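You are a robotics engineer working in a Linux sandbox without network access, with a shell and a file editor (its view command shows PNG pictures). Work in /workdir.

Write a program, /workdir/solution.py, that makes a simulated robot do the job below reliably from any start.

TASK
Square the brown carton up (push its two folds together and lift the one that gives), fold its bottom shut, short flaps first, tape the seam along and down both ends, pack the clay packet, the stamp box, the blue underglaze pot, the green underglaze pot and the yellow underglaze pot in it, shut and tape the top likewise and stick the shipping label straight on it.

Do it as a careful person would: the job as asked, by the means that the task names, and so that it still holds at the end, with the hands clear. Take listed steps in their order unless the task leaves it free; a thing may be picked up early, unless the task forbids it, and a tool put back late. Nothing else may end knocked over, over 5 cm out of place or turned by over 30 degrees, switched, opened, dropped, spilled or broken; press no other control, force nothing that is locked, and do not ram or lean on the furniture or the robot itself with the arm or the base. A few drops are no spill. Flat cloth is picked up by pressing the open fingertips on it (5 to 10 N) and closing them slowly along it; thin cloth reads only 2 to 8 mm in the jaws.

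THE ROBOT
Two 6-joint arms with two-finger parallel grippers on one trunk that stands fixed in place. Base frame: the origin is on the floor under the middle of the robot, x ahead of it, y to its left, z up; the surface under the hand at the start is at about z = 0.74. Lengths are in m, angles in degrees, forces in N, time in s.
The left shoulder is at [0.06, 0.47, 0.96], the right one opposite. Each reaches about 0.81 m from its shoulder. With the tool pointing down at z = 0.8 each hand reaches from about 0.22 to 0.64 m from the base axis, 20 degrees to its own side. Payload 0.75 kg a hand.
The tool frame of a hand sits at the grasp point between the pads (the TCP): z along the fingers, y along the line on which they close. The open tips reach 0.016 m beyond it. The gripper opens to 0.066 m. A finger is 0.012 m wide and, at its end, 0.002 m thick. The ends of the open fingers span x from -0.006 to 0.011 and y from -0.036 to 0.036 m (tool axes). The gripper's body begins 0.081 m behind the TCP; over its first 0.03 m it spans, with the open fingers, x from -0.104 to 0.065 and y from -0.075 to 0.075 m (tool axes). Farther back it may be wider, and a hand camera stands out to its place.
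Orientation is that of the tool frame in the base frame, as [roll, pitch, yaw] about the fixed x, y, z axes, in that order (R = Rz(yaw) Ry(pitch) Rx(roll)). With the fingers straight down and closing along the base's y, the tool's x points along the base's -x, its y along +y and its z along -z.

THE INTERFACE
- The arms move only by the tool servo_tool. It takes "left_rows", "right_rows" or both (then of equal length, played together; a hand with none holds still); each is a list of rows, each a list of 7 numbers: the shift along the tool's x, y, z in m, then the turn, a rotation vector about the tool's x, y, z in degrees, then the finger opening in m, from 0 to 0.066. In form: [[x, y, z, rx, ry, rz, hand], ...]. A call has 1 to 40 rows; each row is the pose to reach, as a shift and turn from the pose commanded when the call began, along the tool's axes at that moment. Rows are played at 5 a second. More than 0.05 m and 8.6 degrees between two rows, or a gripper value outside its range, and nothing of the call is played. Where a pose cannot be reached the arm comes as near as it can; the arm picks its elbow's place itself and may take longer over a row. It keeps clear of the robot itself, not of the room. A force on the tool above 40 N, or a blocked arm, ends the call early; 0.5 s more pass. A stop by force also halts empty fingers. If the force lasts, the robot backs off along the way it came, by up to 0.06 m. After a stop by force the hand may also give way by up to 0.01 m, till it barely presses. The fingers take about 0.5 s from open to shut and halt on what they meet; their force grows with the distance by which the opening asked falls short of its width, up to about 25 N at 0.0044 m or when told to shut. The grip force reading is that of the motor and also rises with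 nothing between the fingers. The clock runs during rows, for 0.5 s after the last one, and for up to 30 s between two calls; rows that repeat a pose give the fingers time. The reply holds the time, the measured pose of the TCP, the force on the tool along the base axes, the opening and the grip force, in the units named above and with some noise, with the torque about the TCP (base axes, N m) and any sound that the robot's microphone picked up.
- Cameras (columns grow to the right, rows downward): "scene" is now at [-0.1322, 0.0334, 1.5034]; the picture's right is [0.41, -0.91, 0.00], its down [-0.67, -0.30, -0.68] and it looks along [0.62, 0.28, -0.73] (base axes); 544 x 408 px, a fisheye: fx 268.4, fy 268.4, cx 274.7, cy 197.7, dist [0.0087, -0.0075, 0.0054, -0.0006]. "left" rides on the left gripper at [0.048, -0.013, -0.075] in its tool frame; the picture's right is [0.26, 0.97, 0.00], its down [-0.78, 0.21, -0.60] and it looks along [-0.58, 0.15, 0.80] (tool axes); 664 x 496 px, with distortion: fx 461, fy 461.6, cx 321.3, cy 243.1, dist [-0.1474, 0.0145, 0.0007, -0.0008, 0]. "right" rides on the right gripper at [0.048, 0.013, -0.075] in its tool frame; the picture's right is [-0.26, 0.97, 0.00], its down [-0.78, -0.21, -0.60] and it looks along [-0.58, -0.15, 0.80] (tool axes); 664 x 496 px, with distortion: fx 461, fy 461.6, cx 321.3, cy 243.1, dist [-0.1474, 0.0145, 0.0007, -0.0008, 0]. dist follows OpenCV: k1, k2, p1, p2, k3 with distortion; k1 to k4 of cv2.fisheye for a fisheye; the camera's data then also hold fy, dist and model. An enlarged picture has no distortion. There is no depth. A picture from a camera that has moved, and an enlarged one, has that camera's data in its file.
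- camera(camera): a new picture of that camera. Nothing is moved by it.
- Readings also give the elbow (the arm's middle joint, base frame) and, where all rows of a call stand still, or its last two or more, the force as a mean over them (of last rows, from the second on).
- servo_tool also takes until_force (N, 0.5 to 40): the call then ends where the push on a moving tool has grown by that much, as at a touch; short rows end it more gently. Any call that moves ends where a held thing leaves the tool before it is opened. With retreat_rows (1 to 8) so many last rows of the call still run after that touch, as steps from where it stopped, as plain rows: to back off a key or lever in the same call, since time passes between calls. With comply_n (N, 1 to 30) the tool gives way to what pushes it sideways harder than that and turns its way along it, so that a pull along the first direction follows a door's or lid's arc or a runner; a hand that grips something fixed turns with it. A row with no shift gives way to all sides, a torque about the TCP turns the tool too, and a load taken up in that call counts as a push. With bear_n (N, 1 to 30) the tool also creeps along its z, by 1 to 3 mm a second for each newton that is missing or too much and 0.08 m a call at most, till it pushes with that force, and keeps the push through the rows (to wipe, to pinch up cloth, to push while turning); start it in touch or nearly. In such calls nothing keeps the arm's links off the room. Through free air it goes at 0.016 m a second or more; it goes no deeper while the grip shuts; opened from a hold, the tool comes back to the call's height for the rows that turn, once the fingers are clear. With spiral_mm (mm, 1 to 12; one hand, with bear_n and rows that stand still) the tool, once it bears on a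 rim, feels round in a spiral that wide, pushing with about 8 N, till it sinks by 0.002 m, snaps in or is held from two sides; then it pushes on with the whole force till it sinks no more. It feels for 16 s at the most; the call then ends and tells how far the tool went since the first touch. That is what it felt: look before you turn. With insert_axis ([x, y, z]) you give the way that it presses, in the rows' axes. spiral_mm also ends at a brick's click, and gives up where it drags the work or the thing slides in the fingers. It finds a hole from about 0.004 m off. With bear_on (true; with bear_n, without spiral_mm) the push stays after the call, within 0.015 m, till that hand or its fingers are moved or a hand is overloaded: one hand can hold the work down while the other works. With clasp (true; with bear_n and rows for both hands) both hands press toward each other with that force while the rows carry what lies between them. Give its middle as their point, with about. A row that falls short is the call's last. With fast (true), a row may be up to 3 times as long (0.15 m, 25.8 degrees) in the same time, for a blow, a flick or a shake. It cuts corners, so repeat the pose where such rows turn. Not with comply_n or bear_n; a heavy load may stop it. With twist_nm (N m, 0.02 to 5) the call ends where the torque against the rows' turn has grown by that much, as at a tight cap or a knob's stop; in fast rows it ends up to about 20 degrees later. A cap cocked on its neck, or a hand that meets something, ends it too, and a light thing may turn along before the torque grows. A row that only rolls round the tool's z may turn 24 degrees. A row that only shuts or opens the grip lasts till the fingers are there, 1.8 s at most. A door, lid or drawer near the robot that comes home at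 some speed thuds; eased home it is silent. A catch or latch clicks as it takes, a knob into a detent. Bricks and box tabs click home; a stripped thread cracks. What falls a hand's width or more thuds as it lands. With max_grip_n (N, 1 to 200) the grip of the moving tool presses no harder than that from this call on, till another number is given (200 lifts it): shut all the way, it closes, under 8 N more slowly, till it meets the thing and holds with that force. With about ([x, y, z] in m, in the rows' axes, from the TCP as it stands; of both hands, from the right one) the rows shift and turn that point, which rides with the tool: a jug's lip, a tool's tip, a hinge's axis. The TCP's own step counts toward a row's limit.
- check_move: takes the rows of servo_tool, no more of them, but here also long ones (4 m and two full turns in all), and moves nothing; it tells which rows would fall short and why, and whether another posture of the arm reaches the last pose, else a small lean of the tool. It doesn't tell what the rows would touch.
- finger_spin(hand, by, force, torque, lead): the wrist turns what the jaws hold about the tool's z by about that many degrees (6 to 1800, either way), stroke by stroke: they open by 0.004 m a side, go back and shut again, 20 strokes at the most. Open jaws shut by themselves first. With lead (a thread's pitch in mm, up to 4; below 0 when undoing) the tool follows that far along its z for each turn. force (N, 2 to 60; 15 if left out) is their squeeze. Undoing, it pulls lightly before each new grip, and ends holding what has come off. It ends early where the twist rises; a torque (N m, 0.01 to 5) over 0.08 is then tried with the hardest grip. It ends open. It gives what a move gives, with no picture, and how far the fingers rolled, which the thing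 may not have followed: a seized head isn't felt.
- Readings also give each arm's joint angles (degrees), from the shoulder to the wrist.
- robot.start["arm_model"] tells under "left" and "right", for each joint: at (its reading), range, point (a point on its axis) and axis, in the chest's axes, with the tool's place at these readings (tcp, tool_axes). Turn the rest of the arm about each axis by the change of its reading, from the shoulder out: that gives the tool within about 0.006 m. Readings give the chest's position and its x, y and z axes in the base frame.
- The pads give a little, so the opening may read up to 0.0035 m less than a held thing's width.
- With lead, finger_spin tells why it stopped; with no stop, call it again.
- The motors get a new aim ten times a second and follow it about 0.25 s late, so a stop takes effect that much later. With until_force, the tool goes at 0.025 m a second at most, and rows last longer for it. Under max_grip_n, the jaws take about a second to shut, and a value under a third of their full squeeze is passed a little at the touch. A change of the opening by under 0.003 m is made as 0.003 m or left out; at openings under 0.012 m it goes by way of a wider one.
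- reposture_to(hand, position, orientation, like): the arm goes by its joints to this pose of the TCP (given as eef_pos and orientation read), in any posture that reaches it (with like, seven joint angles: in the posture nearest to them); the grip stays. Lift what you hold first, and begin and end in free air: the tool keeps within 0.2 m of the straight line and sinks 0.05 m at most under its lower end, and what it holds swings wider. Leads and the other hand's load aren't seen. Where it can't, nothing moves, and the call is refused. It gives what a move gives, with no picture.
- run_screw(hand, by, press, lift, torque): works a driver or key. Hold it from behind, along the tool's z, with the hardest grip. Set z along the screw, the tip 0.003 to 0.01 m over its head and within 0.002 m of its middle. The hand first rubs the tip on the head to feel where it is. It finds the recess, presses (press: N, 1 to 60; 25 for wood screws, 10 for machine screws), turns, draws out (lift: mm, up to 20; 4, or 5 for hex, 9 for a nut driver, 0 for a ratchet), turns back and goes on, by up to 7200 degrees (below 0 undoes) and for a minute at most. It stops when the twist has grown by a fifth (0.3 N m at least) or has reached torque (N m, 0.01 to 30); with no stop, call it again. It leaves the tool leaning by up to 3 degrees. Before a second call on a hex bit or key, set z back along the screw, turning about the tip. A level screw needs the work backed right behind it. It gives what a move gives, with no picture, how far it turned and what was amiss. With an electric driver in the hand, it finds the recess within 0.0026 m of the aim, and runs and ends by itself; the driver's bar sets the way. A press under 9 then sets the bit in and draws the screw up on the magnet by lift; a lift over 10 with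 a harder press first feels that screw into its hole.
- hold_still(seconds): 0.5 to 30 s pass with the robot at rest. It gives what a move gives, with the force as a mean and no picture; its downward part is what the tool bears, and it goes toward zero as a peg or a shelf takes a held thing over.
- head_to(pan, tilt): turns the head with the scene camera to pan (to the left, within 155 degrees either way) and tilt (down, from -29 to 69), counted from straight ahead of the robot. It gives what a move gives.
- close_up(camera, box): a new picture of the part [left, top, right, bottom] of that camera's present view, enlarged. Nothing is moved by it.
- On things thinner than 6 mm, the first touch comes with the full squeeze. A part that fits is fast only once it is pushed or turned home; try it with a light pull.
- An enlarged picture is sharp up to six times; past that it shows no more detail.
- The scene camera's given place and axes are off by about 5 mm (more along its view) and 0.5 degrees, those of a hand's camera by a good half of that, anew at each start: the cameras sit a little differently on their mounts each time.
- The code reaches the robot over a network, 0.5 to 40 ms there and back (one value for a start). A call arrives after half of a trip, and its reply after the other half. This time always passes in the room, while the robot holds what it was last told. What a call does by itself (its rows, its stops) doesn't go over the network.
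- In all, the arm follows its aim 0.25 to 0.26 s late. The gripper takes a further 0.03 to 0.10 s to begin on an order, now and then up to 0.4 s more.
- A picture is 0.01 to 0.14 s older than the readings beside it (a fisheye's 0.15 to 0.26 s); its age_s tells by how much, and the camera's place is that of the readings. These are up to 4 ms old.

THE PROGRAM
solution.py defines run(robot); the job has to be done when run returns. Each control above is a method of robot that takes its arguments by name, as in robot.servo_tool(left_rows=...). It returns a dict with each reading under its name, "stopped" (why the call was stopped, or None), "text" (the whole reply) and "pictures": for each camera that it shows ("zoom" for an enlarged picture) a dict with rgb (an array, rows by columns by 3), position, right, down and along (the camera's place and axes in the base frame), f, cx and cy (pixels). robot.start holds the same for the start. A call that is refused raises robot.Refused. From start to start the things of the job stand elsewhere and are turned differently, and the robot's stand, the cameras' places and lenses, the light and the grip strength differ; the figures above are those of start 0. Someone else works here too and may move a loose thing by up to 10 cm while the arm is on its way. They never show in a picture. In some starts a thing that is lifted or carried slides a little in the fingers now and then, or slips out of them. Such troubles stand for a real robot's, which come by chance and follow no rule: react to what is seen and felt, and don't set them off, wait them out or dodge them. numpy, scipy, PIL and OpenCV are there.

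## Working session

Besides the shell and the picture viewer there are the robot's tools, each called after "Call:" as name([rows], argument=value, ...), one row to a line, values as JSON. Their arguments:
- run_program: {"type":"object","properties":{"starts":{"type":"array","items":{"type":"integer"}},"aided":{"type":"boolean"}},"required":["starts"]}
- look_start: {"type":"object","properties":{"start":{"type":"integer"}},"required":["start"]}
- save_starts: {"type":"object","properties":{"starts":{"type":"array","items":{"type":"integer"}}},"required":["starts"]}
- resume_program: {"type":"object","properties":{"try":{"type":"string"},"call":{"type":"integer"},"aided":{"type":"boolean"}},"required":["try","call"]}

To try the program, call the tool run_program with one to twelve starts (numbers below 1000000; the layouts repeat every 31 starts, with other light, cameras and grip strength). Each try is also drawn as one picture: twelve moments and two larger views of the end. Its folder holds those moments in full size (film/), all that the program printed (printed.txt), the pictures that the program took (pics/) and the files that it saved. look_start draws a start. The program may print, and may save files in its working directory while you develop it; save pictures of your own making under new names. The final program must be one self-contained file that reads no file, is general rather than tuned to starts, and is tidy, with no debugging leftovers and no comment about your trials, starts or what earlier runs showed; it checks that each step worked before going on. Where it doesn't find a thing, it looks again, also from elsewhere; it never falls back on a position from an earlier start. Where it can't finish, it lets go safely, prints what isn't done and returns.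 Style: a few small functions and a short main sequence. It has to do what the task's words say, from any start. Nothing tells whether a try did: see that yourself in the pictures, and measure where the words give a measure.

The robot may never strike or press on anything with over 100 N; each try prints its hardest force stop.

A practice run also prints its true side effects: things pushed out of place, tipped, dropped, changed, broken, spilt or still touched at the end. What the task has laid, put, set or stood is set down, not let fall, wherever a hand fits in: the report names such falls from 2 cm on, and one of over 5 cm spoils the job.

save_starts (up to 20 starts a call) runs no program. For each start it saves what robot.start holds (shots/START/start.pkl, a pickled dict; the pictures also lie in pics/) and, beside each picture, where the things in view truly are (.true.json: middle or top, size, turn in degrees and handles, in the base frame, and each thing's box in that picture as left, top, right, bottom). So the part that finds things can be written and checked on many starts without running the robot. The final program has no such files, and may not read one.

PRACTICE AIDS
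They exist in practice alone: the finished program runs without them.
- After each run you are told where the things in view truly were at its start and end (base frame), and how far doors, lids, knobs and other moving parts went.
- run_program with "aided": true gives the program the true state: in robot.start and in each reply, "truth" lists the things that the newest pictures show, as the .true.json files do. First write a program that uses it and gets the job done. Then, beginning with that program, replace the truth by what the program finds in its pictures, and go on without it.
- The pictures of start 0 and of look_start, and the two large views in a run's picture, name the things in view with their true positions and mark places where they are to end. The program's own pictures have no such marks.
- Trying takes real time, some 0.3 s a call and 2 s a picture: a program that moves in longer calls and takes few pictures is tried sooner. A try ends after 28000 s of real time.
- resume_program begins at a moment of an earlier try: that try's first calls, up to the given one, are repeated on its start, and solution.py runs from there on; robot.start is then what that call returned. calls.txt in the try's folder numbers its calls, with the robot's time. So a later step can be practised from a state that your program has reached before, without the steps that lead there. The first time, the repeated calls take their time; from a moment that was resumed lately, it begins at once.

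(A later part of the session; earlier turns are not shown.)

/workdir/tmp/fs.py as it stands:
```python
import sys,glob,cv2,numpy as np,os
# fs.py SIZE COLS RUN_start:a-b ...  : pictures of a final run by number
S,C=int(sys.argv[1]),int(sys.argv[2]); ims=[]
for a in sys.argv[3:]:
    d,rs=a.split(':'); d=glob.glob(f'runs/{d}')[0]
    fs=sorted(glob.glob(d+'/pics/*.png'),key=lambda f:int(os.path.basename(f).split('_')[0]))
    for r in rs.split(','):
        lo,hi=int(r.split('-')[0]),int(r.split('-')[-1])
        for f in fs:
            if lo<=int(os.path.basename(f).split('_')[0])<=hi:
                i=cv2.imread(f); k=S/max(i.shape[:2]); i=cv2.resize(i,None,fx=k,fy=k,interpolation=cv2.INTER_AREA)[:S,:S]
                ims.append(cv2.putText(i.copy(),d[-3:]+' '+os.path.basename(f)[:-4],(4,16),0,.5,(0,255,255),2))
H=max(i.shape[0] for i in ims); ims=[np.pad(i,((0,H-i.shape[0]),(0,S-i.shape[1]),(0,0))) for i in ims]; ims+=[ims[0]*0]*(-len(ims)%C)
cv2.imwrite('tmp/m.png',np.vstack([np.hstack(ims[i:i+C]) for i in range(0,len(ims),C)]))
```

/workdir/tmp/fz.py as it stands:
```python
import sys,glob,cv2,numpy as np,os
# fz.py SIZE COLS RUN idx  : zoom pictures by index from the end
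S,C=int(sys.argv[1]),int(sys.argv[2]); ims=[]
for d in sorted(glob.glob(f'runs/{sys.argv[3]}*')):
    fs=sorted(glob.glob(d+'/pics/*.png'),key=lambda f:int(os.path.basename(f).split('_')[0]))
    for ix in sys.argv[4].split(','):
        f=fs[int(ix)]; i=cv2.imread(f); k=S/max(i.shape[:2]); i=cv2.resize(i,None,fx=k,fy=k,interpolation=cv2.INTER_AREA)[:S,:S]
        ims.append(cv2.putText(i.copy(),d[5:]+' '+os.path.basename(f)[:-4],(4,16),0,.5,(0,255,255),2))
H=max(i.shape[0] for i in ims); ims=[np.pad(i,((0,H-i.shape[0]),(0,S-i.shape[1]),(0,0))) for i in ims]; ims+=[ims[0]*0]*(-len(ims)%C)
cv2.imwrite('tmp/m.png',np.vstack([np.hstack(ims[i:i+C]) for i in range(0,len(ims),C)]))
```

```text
truly, at the end (base frame, m): brown carton middle [0.431, -0.037, 0.797], turned -42.0 degrees; yellow underglaze pot middle [0.37, -0.081, 0.768], turned -176.0 degrees; shipping label middle [0.404, -0.074, 0.855], turned -132.0 degrees; middle mould piece middle [0.435, 0.613, 0.779], turned -98.0 degrees; red tape gun middle [0.451, -0.538, 0.769], turned 12.0 degrees; middle mould piece middle [0.5, 0.528, 0.779], turned -85.0 degrees; red wedge middle [0.425, 0.736, 0.797], turned -90.0 degrees; brown carton back top flap middle [0.358, -0.126, 0.853], turned to 90.2 degrees (shut 90.0, open 0.0); pressure block middle [0.545, 0.615, 0.775], turned -86.0 degrees; brown carton right top flap middle [0.436, -0.145, 0.848], turned to 91.2 degrees (shut 90.0, open 0.0); brown carton back wall middle [0.332, -0.155, 0.797], turned to 91.9 degrees (shut 90.0, open 0.0); brown carton right wall middle [0.465, -0.17, 0.797], turned to 88.1 degrees (shut 90.0, open 0.0)
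truly, parts that move: brown carton front bottom flap turns from 90 (shut) to 0 (open) degrees: 0 at the start, -30.2 to 90.6 on the way, 90 at the end; brown carton left bottom flap turns from 90 (shut) to 0 (open) degrees: 0 at the start, -3.3 to 155.6 on the way, 89.7 at the end; brown carton back bottom flap turns from 90 (shut) to 0 (open) degrees: 0 at the start, -30.1 to 90.6 on the way, 90 at the end; brown carton left wall turns from 90 (shut) to 0 (open) degrees: 2 at the start, 2 to 135 on the way, 88.1 at the end; brown carton back wall turns from 90 (shut) to 0 (open) degrees: 178 at the start, 45 to 178 on the way, 91.9 at the end; brown carton left top flap turns from 90 (shut) to 0 (open) degrees: 0 at the start, -85.2 to 155.9 on the way, 93.8 at the end; brown carton right bottom flap turns from 90 (shut) to 0 (open) degrees: -0 at the start, -0 to 159.4 on the way, 89.7 at the end; brown carton front top flap turns from 90 (shut) to 0 (open) degrees: 0 at the start, -122.5 to 90.5 on the way, 90.4 at the end

start 182: the program ran to its end; ended at 1137 s after 534 calls; force stops 0; side effects: none; picture: runs/173_start182/film.png
truly, at the start (base frame, m): brown carton middle [0.475, -0.103, 0.742], turned -90.0 degrees; clay packet middle [0.563, 0.27, 0.759], turned -24.0 degrees; brown carton inside top [0.425, -0.103, 0.818], turned -90.0 degrees; stamp box middle [0.509, 0.12, 0.756], turned 61.0 degrees; blue underglaze pot middle [0.313, 0.274, 0.763], turned 174.0 degrees; green underglaze pot middle [0.47, 0.254, 0.763], turned 130.0 degrees; yellow underglaze pot middle [0.382, 0.046, 0.763], turned -95.0 degrees; shipping label middle [0.635, 0.142, 0.815], turned -90.0 degrees; brown carton left bottom flap middle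 [0.385, -0.068, 0.748], turned to 0.0 degrees (shut 90.0, open 0.0); brown carton front bottom flap middle [0.381, -0.103, 0.742], turned to 0.0 degrees (shut 90.0, open 0.0); brown carton left wall middle [0.475, -0.068, 0.748], turned to 2.0 degrees (shut 90.0, open 0.0); brown carton back bottom flap middle [0.381, -0.253, 0.751], turned to 0.0 degrees (shut 90.0, open 0.0); label feeder middle [0.661, 0.142, 0.777], turned -90.0 degrees; brown carton back wall middle [0.475, -0.253, 0.751], turned to 178.0 degrees (shut 90.0, open 0.0); brown carton left top flap middle [0.565, -0.068, 0.748], turned to 0.0 degrees (shut 90.0, open 0.0); brown carton front top flap middle [0.569, -0.103, 0.742], turned to 0.0 degrees (shut 90.0, open 0.0)
truly, at the end (base frame, m): brown carton middle [0.426, -0.031, 0.797], turned -37.0 degrees; yellow underglaze pot middle [0.366, -0.084, 0.768], turned -43.0 degrees; shipping label middle [0.403, -0.07, 0.855], turned -127.0 degrees; middle mould piece middle [0.485, 0.613, 0.779], turned -98.0 degrees; red tape gun middle [0.524, -0.487, 0.769], turned 11.0 degrees; middle mould piece middle [0.55, 0.528, 0.779], turned -85.0 degrees; brown carton back top flap middle [0.36, -0.126, 0.853], turned to 90.3 degrees (shut 90.0, open 0.0); brown carton back wall middle [0.336, -0.156, 0.797], turned to 92.0 degrees (shut 90.0, open 0.0); red wedge middle [0.475, 0.736, 0.797], turned -90.0 degrees; brown carton right top flap middle [0.439, -0.14, 0.848], turned to 91.3 degrees (shut 90.0, open 0.0)
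truly, parts that move: brown carton left bottom flap turns from 90 (shut) to 0 (open) degrees: 0 at the start, -2.4 to 154.9 on the way, 89.7 at the end; brown carton front bottom flap turns from 90 (shut) to 0 (open) degrees: 0 at the start, -29.8 to 90.8 on the way, 90 at the end; brown carton left wall turns from 90 (shut) to 0 (open) degrees: 2 at the start, 2 to 135 on the way, 88 at the end; brown carton back bottom flap turns from 90 (shut) to 0 (open) degrees: 0 at the start, -29.9 to 90.6 on the way, 90 at the end; brown carton back wall turns from 90 (shut) to 0 (open) degrees: 178 at the start, 45 to 178 on the way, 92 at the end; brown carton left top flap turns from 90 (shut) to 0 (open) degrees: 0 at the start, -85.6 to 156.4 on the way, 94.2 at the end; brown carton front top flap turns from 90 (shut) to 0 (open) degrees: 0 at the start, -129.1 to 90.5 on the way, 90.4 at the end; brown carton right bottom flap turns from 90 (shut) to 0 (open) degrees: -0 at the start, -0.2 to 159.1 on the way, 89.7 at the end

start 183: the program ran to its end; ended at 1161 s after 551 calls; force stops 0; side effects: none; picture: runs/173_start183/film.png
truly, at the start (base frame, m): clay packet middle [0.319, 0.145, 0.759], turned -176.0 degrees; brown carton inside top [0.476, -0.205, 0.818], turned -90.0 degrees; stamp box middle [0.408, 0.107, 0.756], turned -24.0 degrees; blue underglaze pot middle [0.326, -0.006, 0.763], turned 50.0 degrees; green underglaze pot middle [0.505, 0.124, 0.763], turned 15.0 degrees; yellow underglaze pot middle [0.336, -0.184, 0.763], turned 122.0 degrees; shipping label middle [0.612, 0.079, 0.815], turned -104.0 degrees; red wedge middle [0.425, 0.636, 0.797], turned -90.0 degrees; slip funnel middle [0.425, 0.687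, 0.769], turned -90.0 degrees; slip funnel middle [0.425, 0.733, 0.769], turned -90.0 degrees; brown carton back wall middle [0.527, -0.355, 0.751], turned to 178.0 degrees (shut 90.0, open 0.0); brown carton back bottom flap middle [0.433, -0.355, 0.751], turned to 0.0 degrees (shut 90.0, open 0.0); slip funnel middle [0.425, 0.779, 0.769], turned -90.0 degrees; funnel stand middle [0.425, 0.732, 0.751], turned -90.0 degrees; brown carton back top flap middle [0.621, -0.354, 0.751], turned to 0.0 degrees (shut 90.0, open 0.0); slip funnel middle [0.425, 0.825, 0.769], turned -90.0 degrees
truly, at the end (base frame, m): brown carton middle [0.431, -0.048, 0.797], turned -40.0 degrees; yellow underglaze pot middle [0.376, -0.095, 0.764], turned 140.0 degrees; shipping label middle [0.406, -0.093, 0.855], turned -131.0 degrees; middle mould piece middle [0.435, 0.513, 0.779], turned -98.0 degrees; red wedge middle [0.425, 0.636, 0.797], turned -90.0 degrees; middle mould piece middle [0.5, 0.428, 0.779], turned -85.0 degrees; red tape gun middle [0.496, -0.564, 0.769], turned 21.0 degrees; pressure block middle [0.545, 0.515, 0.775], turned -86.0 degrees; slip funnel middle [0.425, 0.687, 0.769], turned -90.0 degrees; brown carton back top flap middle [0.363, -0.141, 0.853], turned to 90.3 degrees (shut 90.0, open 0.0); brown carton back wall middle [0.338, -0.171, 0.797], turned to 92.5 degrees (shut 90.0, open 0.0); brown carton right top flap middle [0.441, -0.158, 0.849], turned to 90.8 degrees (shut 90.0, open 0.0); slip funnel middle [0.425, 0.733, 0.769], turned -90.0 degrees; brown carton right wall middle [0.471, -0.181, 0.797], turned to 87.5 degrees (shut 90.0, open 0.0); funnel stand middle [0.425, 0.732, 0.751], turned -90.0 degrees
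truly, parts that move: brown carton back wall turns from 90 (shut) to 0 (open) degrees: 178 at the start, 45 to 178 on the way, 92.5 at the end; brown carton back bottom flap turns from 90 (shut) to 0 (open) degrees: 0 at the start, -33.7 to 90.5 on the way, 90 at the end; brown carton back top flap turns from 90 (shut) to 0 (open) degrees: 0 at the start, -30.9 to 90.6 on the way, 90.3 at the end; brown carton right bottom flap turns from 90 (shut) to 0 (open) degrees: -0 at the start, -0 to 158.8 on the way, 89.7 at the end; brown carton left bottom flap turns from 90 (shut) to 0 (open) degrees: 0 at the start, -1.8 to 155 on the way, 89.7 at the end; brown carton front bottom flap turns from 90 (shut) to 0 (open) degrees: 0 at the start, -33 to 90.6 on the way, 90 at the end; brown carton left wall turns from 90 (shut) to 0 (open) degrees: 2 at the start, 2 to 135 on the way, 87.5 at the end; brown carton left top flap turns from 90 (shut) to 0 (open) degrees: 0 at the start, -85.8 to 156 on the way, 94.1 at the end

start 184: the program ran to its end; ended at 1152 s after 536 calls; force stops 0; side effects: none; picture: runs/173_start184/film.png
truly, at the start (base frame, m): brown carton middle [0.465, -0.074, 0.742], turned -99.0 degrees; clay packet middle [0.361, 0.208, 0.759], turned 133.0 degrees; brown carton inside top [0.416, -0.067, 0.818], turned -99.0 degrees; stamp box middle [0.478, 0.199, 0.756], turned 85.0 degrees; blue underglaze pot middle [0.393, 0.317, 0.763], turned 101.0 degrees; green underglaze pot middle [0.444, 0.105, 0.763], turned 153.0 degrees; yellow underglaze pot middle [0.513, 0.293, 0.763], turned -92.0 degrees; shipping label middle [0.654, 0.251, 0.815], turned -80.0 degrees; brown carton left bottom flap middle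 [0.381, -0.026, 0.748], turned to 0.0 degrees (shut 90.0, open 0.0); brown carton front bottom flap middle [0.372, -0.06, 0.742], turned to 0.0 degrees (shut 90.0, open 0.0); brown carton back bottom flap middle [0.35, -0.208, 0.751], turned to 0.0 degrees (shut 90.0, open 0.0); brown carton left wall middle [0.47, -0.039, 0.748], turned to 2.0 degrees (shut 90.0, open 0.0); brown carton back wall middle [0.442, -0.222, 0.751], turned to 178.0 degrees (shut 90.0, open 0.0); brown carton left top flap middle [0.559, -0.053, 0.748], turned to 0.0 degrees (shut 90.0, open 0.0); brown carton front top flap middle [0.557, -0.088, 0.742], turned to 0.0 degrees (shut 90.0, open 0.0); brown carton back top flap middle [0.535, -0.236, 0.751], turned to 0.0 degrees (shut 90.0, open 0.0)
truly, at the end (base frame, m): brown carton middle [0.427, -0.041, 0.797], turned -38.0 degrees; yellow underglaze pot middle [0.371, -0.085, 0.768], turned -35.0 degrees; shipping label middle [0.41, -0.082, 0.855], turned -126.0 degrees; middle mould piece middle [0.485, 0.664, 0.779], turned -98.0 degrees; brown carton back top flap middle [0.361, -0.136, 0.853], turned to 90.3 degrees (shut 90.0, open 0.0); middle mould piece middle [0.55, 0.579, 0.779], turned -85.0 degrees; brown carton back wall middle [0.337, -0.166, 0.797], turned to 92.5 degrees (shut 90.0, open 0.0); brown carton right top flap middle [0.439, -0.15, 0.848], turned to 91.0 degrees (shut 90.0, open 0.0); red tape gun middle [0.592, -0.46, 0.769], turned -11.0 degrees; brown carton right wall middle [0.47, -0.172, 0.797], turned to 87.5 degrees (shut 90.0, open 0.0)
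truly, parts that move: brown carton left bottom flap turns from 90 (shut) to 0 (open) degrees: 0 at the start, -1.4 to 155.7 on the way, 89.7 at the end; brown carton front bottom flap turns from 90 (shut) to 0 (open) degrees: 0 at the start, -33 to 90.6 on the way, 90 at the end; brown carton back bottom flap turns from 90 (shut) to 0 (open) degrees: 0 at the start, -32.4 to 90.5 on the way, 90 at the end; brown carton left wall turns from 90 (shut) to 0 (open) degrees: 2 at the start, 2 to 135 on the way, 87.5 at the end; brown carton back wall turns from 90 (shut) to 0 (open) degrees: 178 at the start, 45 to 178 on the way, 92.5 at the end; brown carton left top flap turns from 90 (shut) to 0 (open) degrees: 0 at the start, -84.7 to 156.7 on the way, 94.4 at the end; brown carton front top flap turns from 90 (shut) to 0 (open) degrees: 0 at the start, -123.8 to 90.5 on the way, 90.4 at the end; brown carton back top flap turns from 90 (shut) to 0 (open) degrees: 0 at the start, -32 to 90.5 on the way, 90.3 at the end

start 185: the program ran to its end; ended at 1288 s after 595 calls; force stops 0; side effects: none; picture: runs/173_start185/film.png
truly, at the start (base frame, m): brown carton middle [0.475, -0.053, 0.742], turned -90.0 degrees; clay packet middle [0.383, 0.2, 0.759], turned -173.0 degrees; brown carton inside top [0.425, -0.053, 0.818], turned -90.0 degrees; stamp box middle [0.578, 0.299, 0.756], turned -81.0 degrees; blue underglaze pot middle [0.477, 0.337, 0.763], turned -27.0 degrees; green underglaze pot middle [0.32, 0.306, 0.763], turned 95.0 degrees; yellow underglaze pot middle [0.572, 0.086, 0.763], turned -109.0 degrees; shipping label middle [0.635, 0.192, 0.815], turned -90.0 degrees; brown carton left bottom flap middle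 [0.385, -0.018, 0.748], turned to 0.0 degrees (shut 90.0, open 0.0); brown carton front bottom flap middle [0.381, -0.053, 0.742], turned to 0.0 degrees (shut 90.0, open 0.0); brown carton left wall middle [0.475, -0.018, 0.748], turned to 2.0 degrees (shut 90.0, open 0.0); brown carton back bottom flap middle [0.381, -0.203, 0.751], turned to 0.0 degrees (shut 90.0, open 0.0); brown carton back wall middle [0.475, -0.203, 0.751], turned to 178.0 degrees (shut 90.0, open 0.0); brown carton left top flap middle [0.565, -0.018, 0.748], turned to 0.0 degrees (shut 90.0, open 0.0); brown carton front top flap middle [0.569, -0.053, 0.742], turned to 0.0 degrees (shut 90.0, open 0.0); brown carton back top flap middle [0.569, -0.203, 0.751], turned to 0.0 degrees (shut 90.0, open 0.0)
truly, at the end (base frame, m): brown carton middle [0.433, -0.04, 0.797], turned -40.0 degrees; yellow underglaze pot middle [0.371, -0.088, 0.768], turned -60.0 degrees; shipping label middle [0.402, -0.078, 0.855], turned -131.0 degrees; middle mould piece middle [0.485, 0.664, 0.779], turned -98.0 degrees; red tape gun middle [0.525, -0.437, 0.769], turned 13.0 degrees; middle mould piece middle [0.55, 0.579, 0.779], turned -85.0 degrees; brown carton back top flap middle [0.362, -0.131, 0.853], turned to 90.2 degrees (shut 90.0, open 0.0); brown carton back wall middle [0.337, -0.161, 0.797], turned to 91.8 degrees (shut 90.0, open 0.0); brown carton right top flap middle [0.441, -0.149, 0.848], turned to 91.3 degrees (shut 90.0, open 0.0); brown carton right wall middle [0.471, -0.172, 0.797], turned to 88.2 degrees (shut 90.0, open 0.0)
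truly, parts that move: brown carton left bottom flap turns from 90 (shut) to 0 (open) degrees: 0 at the start, -1.4 to 154 on the way, 89.7 at the end; brown carton front bottom flap turns from 90 (shut) to 0 (open) degrees: 0 at the start, -33.2 to 90.8 on the way, 90 at the end; brown carton left wall turns from 90 (shut) to 0 (open) degrees: 2 at the start, 2 to 135 on the way, 88.2 at the end; brown carton back bottom flap turns from 90 (shut) to 0 (open) degrees: 0 at the start, -33 to 90.6 on the way, 90 at the end; brown carton back wall turns from 90 (shut) to 0 (open) degrees: 178 at the start, 45 to 178 on the way, 91.8 at the end; brown carton left top flap turns from 90 (shut) to 0 (open) degrees: 0 at the start, -85.3 to 155.8 on the way, 94 at the end; brown carton front top flap turns from 90 (shut) to 0 (open) degrees: 0 at the start, -123.3 to 90.5 on the way, 90.4 at the end; brown carton back top flap turns from 90 (shut) to 0 (open) degrees: 0 at the start, -32 to 90.7 on the way, 90.2 at the end

start 186: the program ran to its end; ended at 1623 s after 744 calls; force stops 0; side effects: none; picture: runs/173_start186/film.png
truly, at the start (base frame, m): brown carton middle [0.505, -0.125, 0.742], turned -101.0 degrees; clay packet middle [0.501, 0.227, 0.759], turned 25.0 degrees; brown carton inside top [0.457, -0.115, 0.818], turned -101.0 degrees; stamp box middle [0.595, 0.136, 0.756], turned 179.0 degrees; blue underglaze pot middle [0.381, 0.132, 0.763], turned 164.0 degrees; green underglaze pot middle [0.59, 0.282, 0.763], turned 2.0 degrees; yellow underglaze pot middle [0.491, 0.107, 0.763], turned -40.0 degrees; shipping label middle [0.692, 0.205, 0.815], turned -115.0 degrees; brown carton left bottom flap middle [0.424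, -0.073, 0.748], turned to 0.0 degrees (shut 90.0, open 0.0); brown carton front bottom flap middle [0.413, -0.107, 0.742], turned to 0.0 degrees (shut 90.0, open 0.0); brown carton back bottom flap middle [0.386, -0.255, 0.751], turned to 0.0 degrees (shut 90.0, open 0.0); brown carton left wall middle [0.512, -0.09, 0.748], turned to 2.0 degrees (shut 90.0, open 0.0); brown carton back wall middle [0.478, -0.272, 0.751], turned to 178.0 degrees (shut 90.0, open 0.0); brown carton left top flap middle [0.6, -0.107, 0.748], turned to 0.0 degrees (shut 90.0, open 0.0); brown carton front top flap middle [0.598, -0.142, 0.742], turned to 0.0 degrees (shut 90.0, open 0.0); brown carton back top flap middle [0.57, -0.289, 0.751], turned to 0.0 degrees (shut 90.0, open 0.0)
truly, at the end (base frame, m): brown carton middle [0.48, -0.045, 0.797], turned -39.0 degrees; yellow underglaze pot middle [0.424, -0.091, 0.768], turned 9.0 degrees; shipping label middle [0.448, -0.087, 0.855], turned -130.0 degrees; middle mould piece middle [0.535, 0.613, 0.779], turned -98.0 degrees; brown carton back top flap middle [0.412, -0.138, 0.853], turned to 90.1 degrees (shut 90.0, open 0.0); brown carton back wall middle [0.387, -0.168, 0.797], turned to 92.5 degrees (shut 90.0, open 0.0); middle mould piece middle [0.6, 0.528, 0.779], turned -85.0 degrees; brown carton right top flap middle [0.49, -0.155, 0.849], turned to 90.2 degrees (shut 90.0, open 0.0); red wedge middle [0.525, 0.736, 0.797], turned -90.0 degrees
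truly, parts that move: brown carton left bottom flap turns from 90 (shut) to 0 (open) degrees: 0 at the start, -5 to 147.8 on the way, 89.7 at the end; brown carton front bottom flap turns from 90 (shut) to 0 (open) degrees: 0 at the start, -32.9 to 90.6 on the way, 90 at the end; brown carton back bottom flap turns from 90 (shut) to 0 (open) degrees: 0 at the start, -33.2 to 90.4 on the way, 90 at the end; brown carton left wall turns from 90 (shut) to 0 (open) degrees: 2 at the start, 2 to 135 on the way, 87.5 at the end; brown carton back wall turns from 90 (shut) to 0 (open) degrees: 178 at the start, 45 to 178 on the way, 92.5 at the end; brown carton left top flap turns from 90 (shut) to 0 (open) degrees: 0 at the start, -85 to 151.5 on the way, 91.3 at the end; brown carton front top flap turns from 90 (shut) to 0 (open) degrees: 0 at the start, -124.4 to 90.4 on the way, 90.3 at the end; brown carton back top flap turns from 90 (shut) to 0 (open) degrees: 0 at the start, -32 to 90.5 on the way, 90.1 at the end
```

```bash
cd /workdir; wc -c runs/173_start*/printed.txt; cat runs/173_start*/printed.txt | head; cat tmp/fv.py | head -40; python3 tmp/fz.py 400 4 173_ -1
```

```text
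0 runs/173_start175/printed.txt
0 runs/173_start176/printed.txt
0 runs/173_start177/printed.txt
0 runs/173_start178/printed.txt
0 runs/173_start179/printed.txt
0 runs/173_start180/printed.txt
0 runs/173_start181/printed.txt
0 runs/173_start182/printed.txt
0 runs/173_start183/printed.txt
0 runs/173_start184/printed.txt
0 runs/173_start185/printed.txt
0 runs/173_start186/printed.txt
0 total
import sys,glob,cv2,numpy as np,os
# fv.py RUN SIZE which : b bottom tape, f bottom far end, p packed, g top far end, e end
S=int(sys.argv[2]) if len(sys.argv)>2 else 266; which=sys.argv[3] if len(sys.argv)>3 else 'bfpg'; ims=[]
for d in sorted(glob.glob(f'runs/{sys.argv[1]}_*')):
    fs=sorted(glob.glob(d+'/pics/*.png'),key=lambda f:int(os.path.basename(f).split('_')[0]))
    n=[int(os.path.basename(f).split('_')[0]) for f in fs]
    pick={}
    L=[i for i,f in enumerate(fs) if '_left' in f][-1]
    R=[i for i,f in enumerate(fs) if '_right' in f and n[i]>230]
    r1=[i for i in R if i<L]; r2=[i for i in R if i>L]
    if r1: pick['b']=(r1[-1]-1,(0,0,1,1)); pick['f']=(r1[-1],(0,0,1,1))
    if r2: pick['g']=(r2[-1],(0,0,1,1))
    if L+3<len(fs): pick['p']=(L+3,(.15,.12,.85,.82))
    if L+2<len(fs): pick['s']=(L+2,(.1,.25,.9,.8))
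    pick['e']=(len(fs)-1,(0,0,1,1))
    for w in which:
        if w not in pick: ims.append(np.zeros((S,S,3),np.uint8)); continue
        i,c=pick[w]; im=cv2.imread(fs[i]); h,w_=im.shape[:2]; im=im[int(h*c[1]):int(h*c[3]),int(w_*c[0]):int(w_*c[2])]
        im=cv2.resize(im,(S,S),interpolation=cv2.INTER_AREA)
        ims.append(cv2.putText(im,d.split('start')[1]+' '+str(n[i]),(4,16),0,.5,(0,255,255),2))
C=1600//S; ims+=[ims[0]*0]*(-len(ims)%C)
cv2.imwrite('tmp/m.png',np.vstack([np.hstack(ims[i:i+C]) for i in range(0,len(ims),C)]))
```

View /workdir/tmp/m.png

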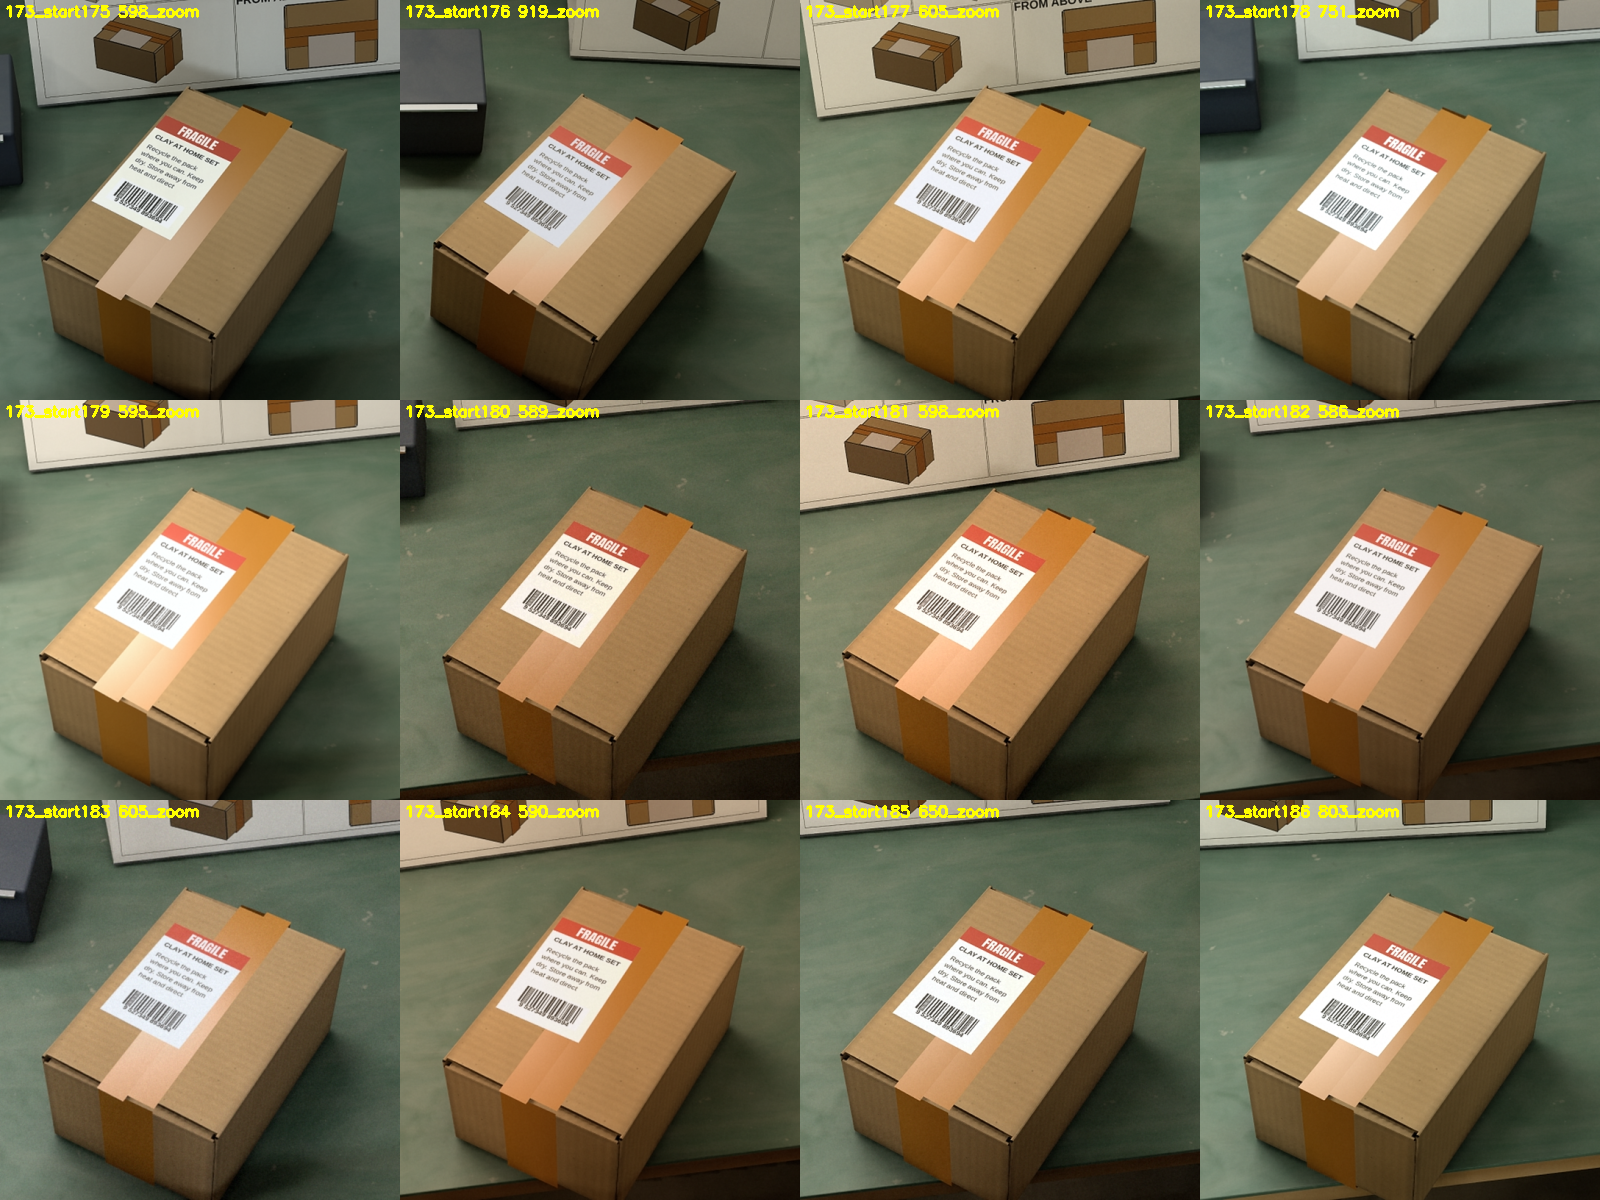

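```bash
cd /workdir; python3 tmp/fv.py 173 200 bfpg; for s in 175 176 178 185 186; do echo $s $(ls runs/173_start$s/pics/*.png | xargs -n1 basename | sed 's/.png//' | sort -n | awk -F_ '$1>190{printf "%s%s ",$1,($2=="zoom"?"":substr($2,1,1))}'); done
```

```text
175 192 200 207 215 230 237 238 250 260 264 266 268 272 274 279 305 307 308 310r 313 324 333 341 356 366 370l 375 384 387l 392 401 404l 409 417 420l 426 434 437l 442 454 463 472 485 493 494 505 515 519 522 524 527 529 534 559 562 563 565r 568 569 577 580 597 598
176 196 204 211 219 233 240 241 254 264 268 270 273 276 278 283 310 312 313 317 318 331 342 346 348 350 353 355 360 387 389 390 394 395 408 418 423 425 427 430 432 437 463 465 466 469r 472 482 491 498 514 523 525s 526 528s 529 533l 538 546 549l 554 563 566l 571 579 582l 587 590l 596 604 607l 612 623 633 641 655 662 663 675 685 690 692 694 697 699 704 730 733 734 738 739 751 761 765 767 769 773 775 780 805 808 813 814 826 836 840 842 844 847 849 854 880 883 884 886r 889 890 898 902 918 919
178 198 205 213 229 236 237 250 261 265 267 269 272 274 279 306 308 313 314 327 337 341 343 345 349 351 356 382 384 385 388r 391 402 410 418 433 443 447l 452 460 464l 469 477 480l 485 494 497l 502 510 513l 519 530 539 548 561 569 570 582 592 597 599 601 604 606 611 637 640 644 645 657 668 672 674 676 679 681 686 712 715 716 718r 721 722 730 733 750 751
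185 191 200 214 220 221 235 254 256 257 266 280 287 288 301 311 315 317 320 323 325 330 357 359 360 362r 365 376 384 392 407 417 421l 426 435 438l 443 451 454l 460 468 471l 476 485 488l 493 504 514 522 536 543 544 556 567 571 573 575 578 580 585 611 614 615 617r 620 621 629 632 649 650
186 194 201 210 224 230 231 245 264 266 267 276 290 297 298 311 330 332 333 342 355 362 363 376 386 390 392 394 397 399 405 431 433 434 436r 439 450 458 466 481 491 495l 500 508 511l 516 525 528l 533 541 544l 549 558 561l 566 577 587 595 608 616 617 629 639 643 645 648 651 653 658 684 687 688 690r 696 697 709 720 724 726 728 731 733 738 764 767 768 770r 773 774 782 785 802 803
```

View /workdir/tmp/m.png

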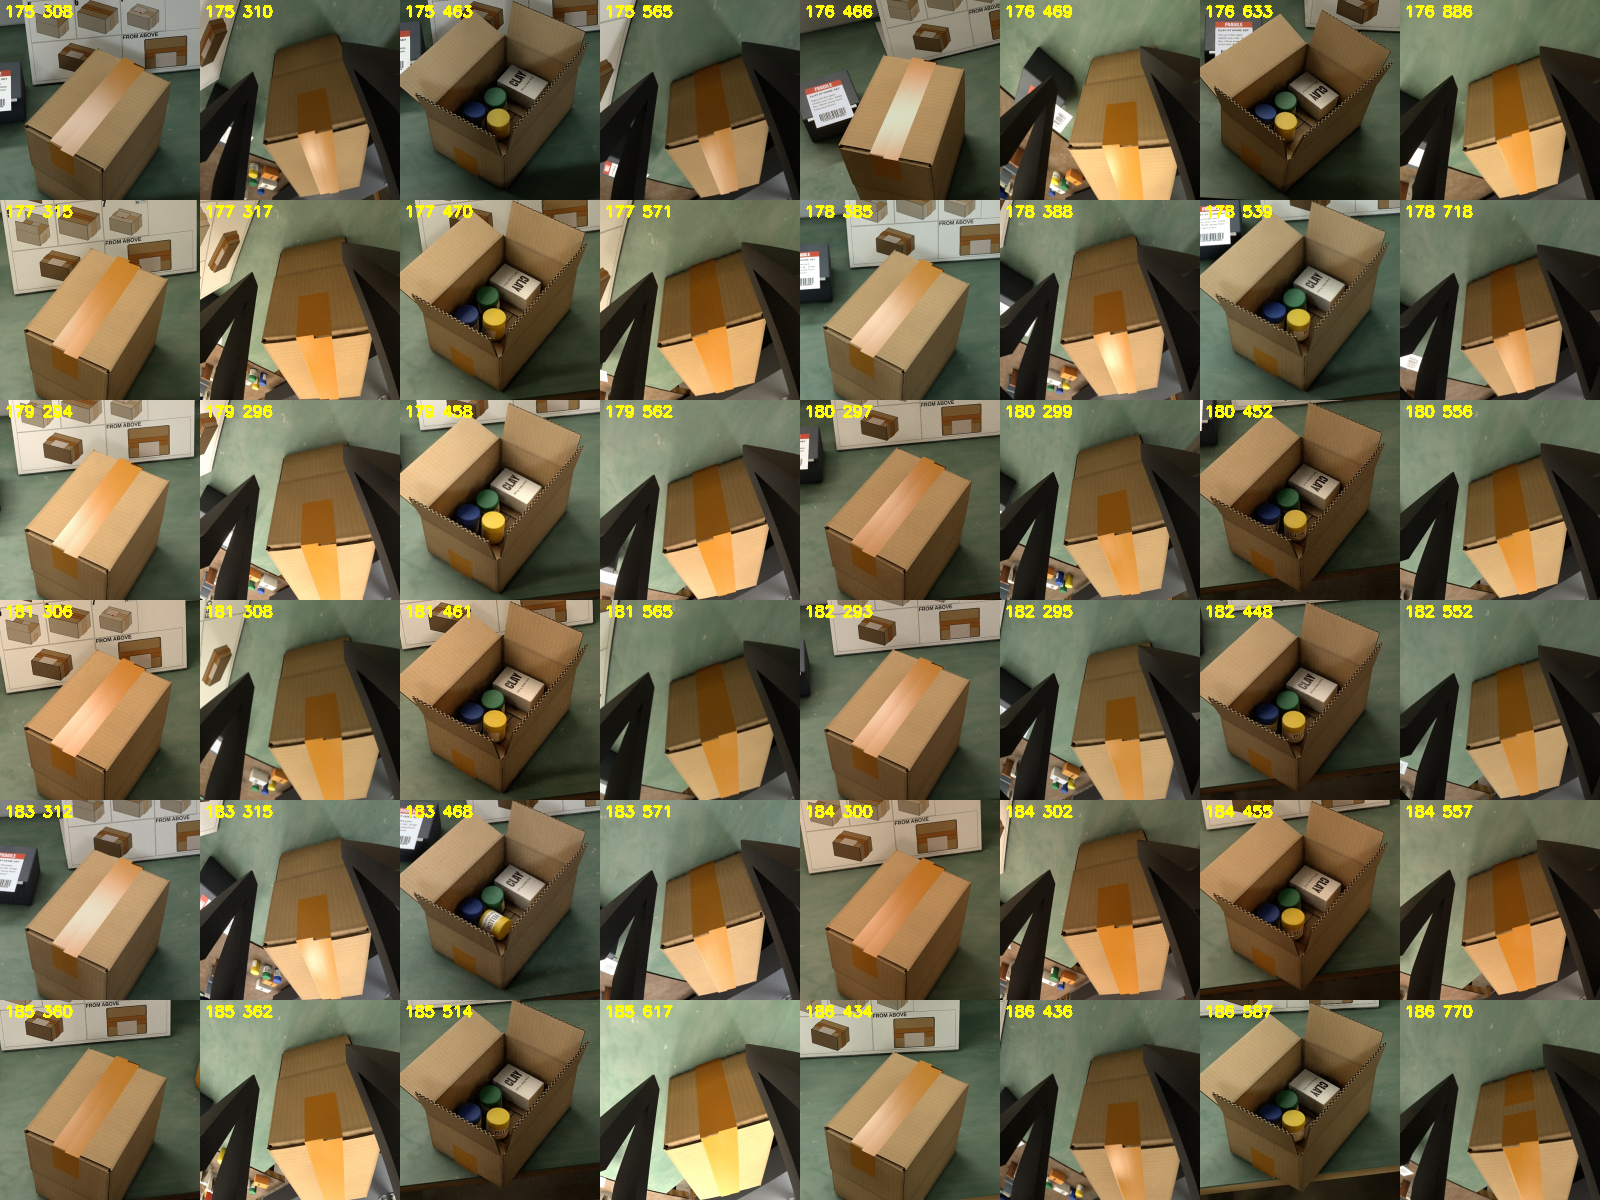

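```bash
cd /workdir; python3 tmp/fs.py 266 6 173_start186:230-376 173_start185:220-301 173_start186:687-697
```

```text
(no output)
```

View /workdir/tmp/m.png

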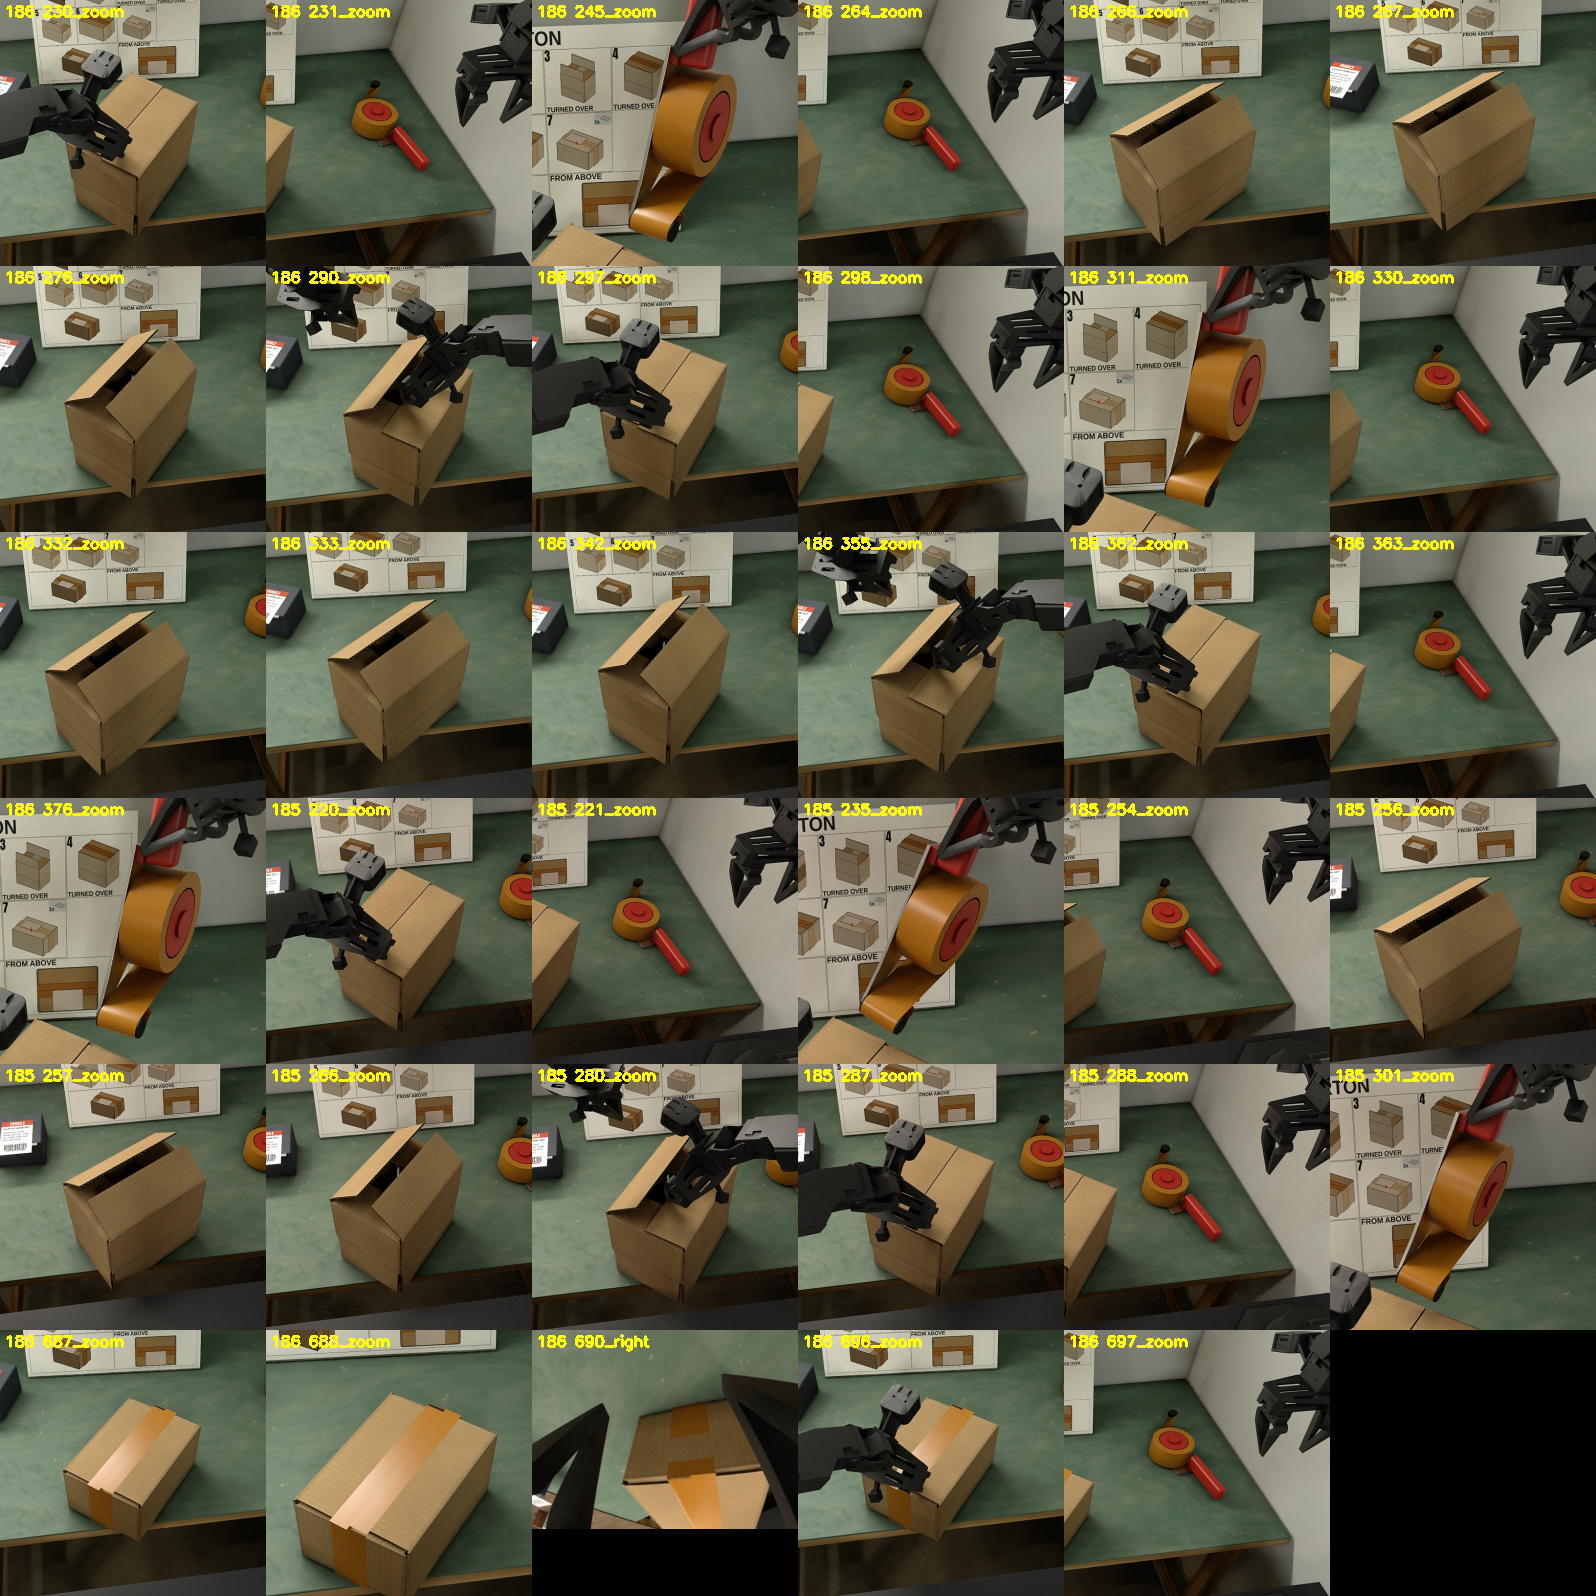

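```bash
cd /workdir; python3 tmp/fs.py 320 5 173_start176:283-283 173_start176:312-313 173_start176:360-360 173_start176:389-390 173_start176:437-437 173_start176:465-469 173_start176:704-704 173_start176:733-734 173_start176:808-808 173_start176:883-886 173_start178:279-279 173_start178:308-308 173_start178:384-385 173_start178:640-640 173_start178:716-716 173_start186:768-770
```

```text
(no output)
```

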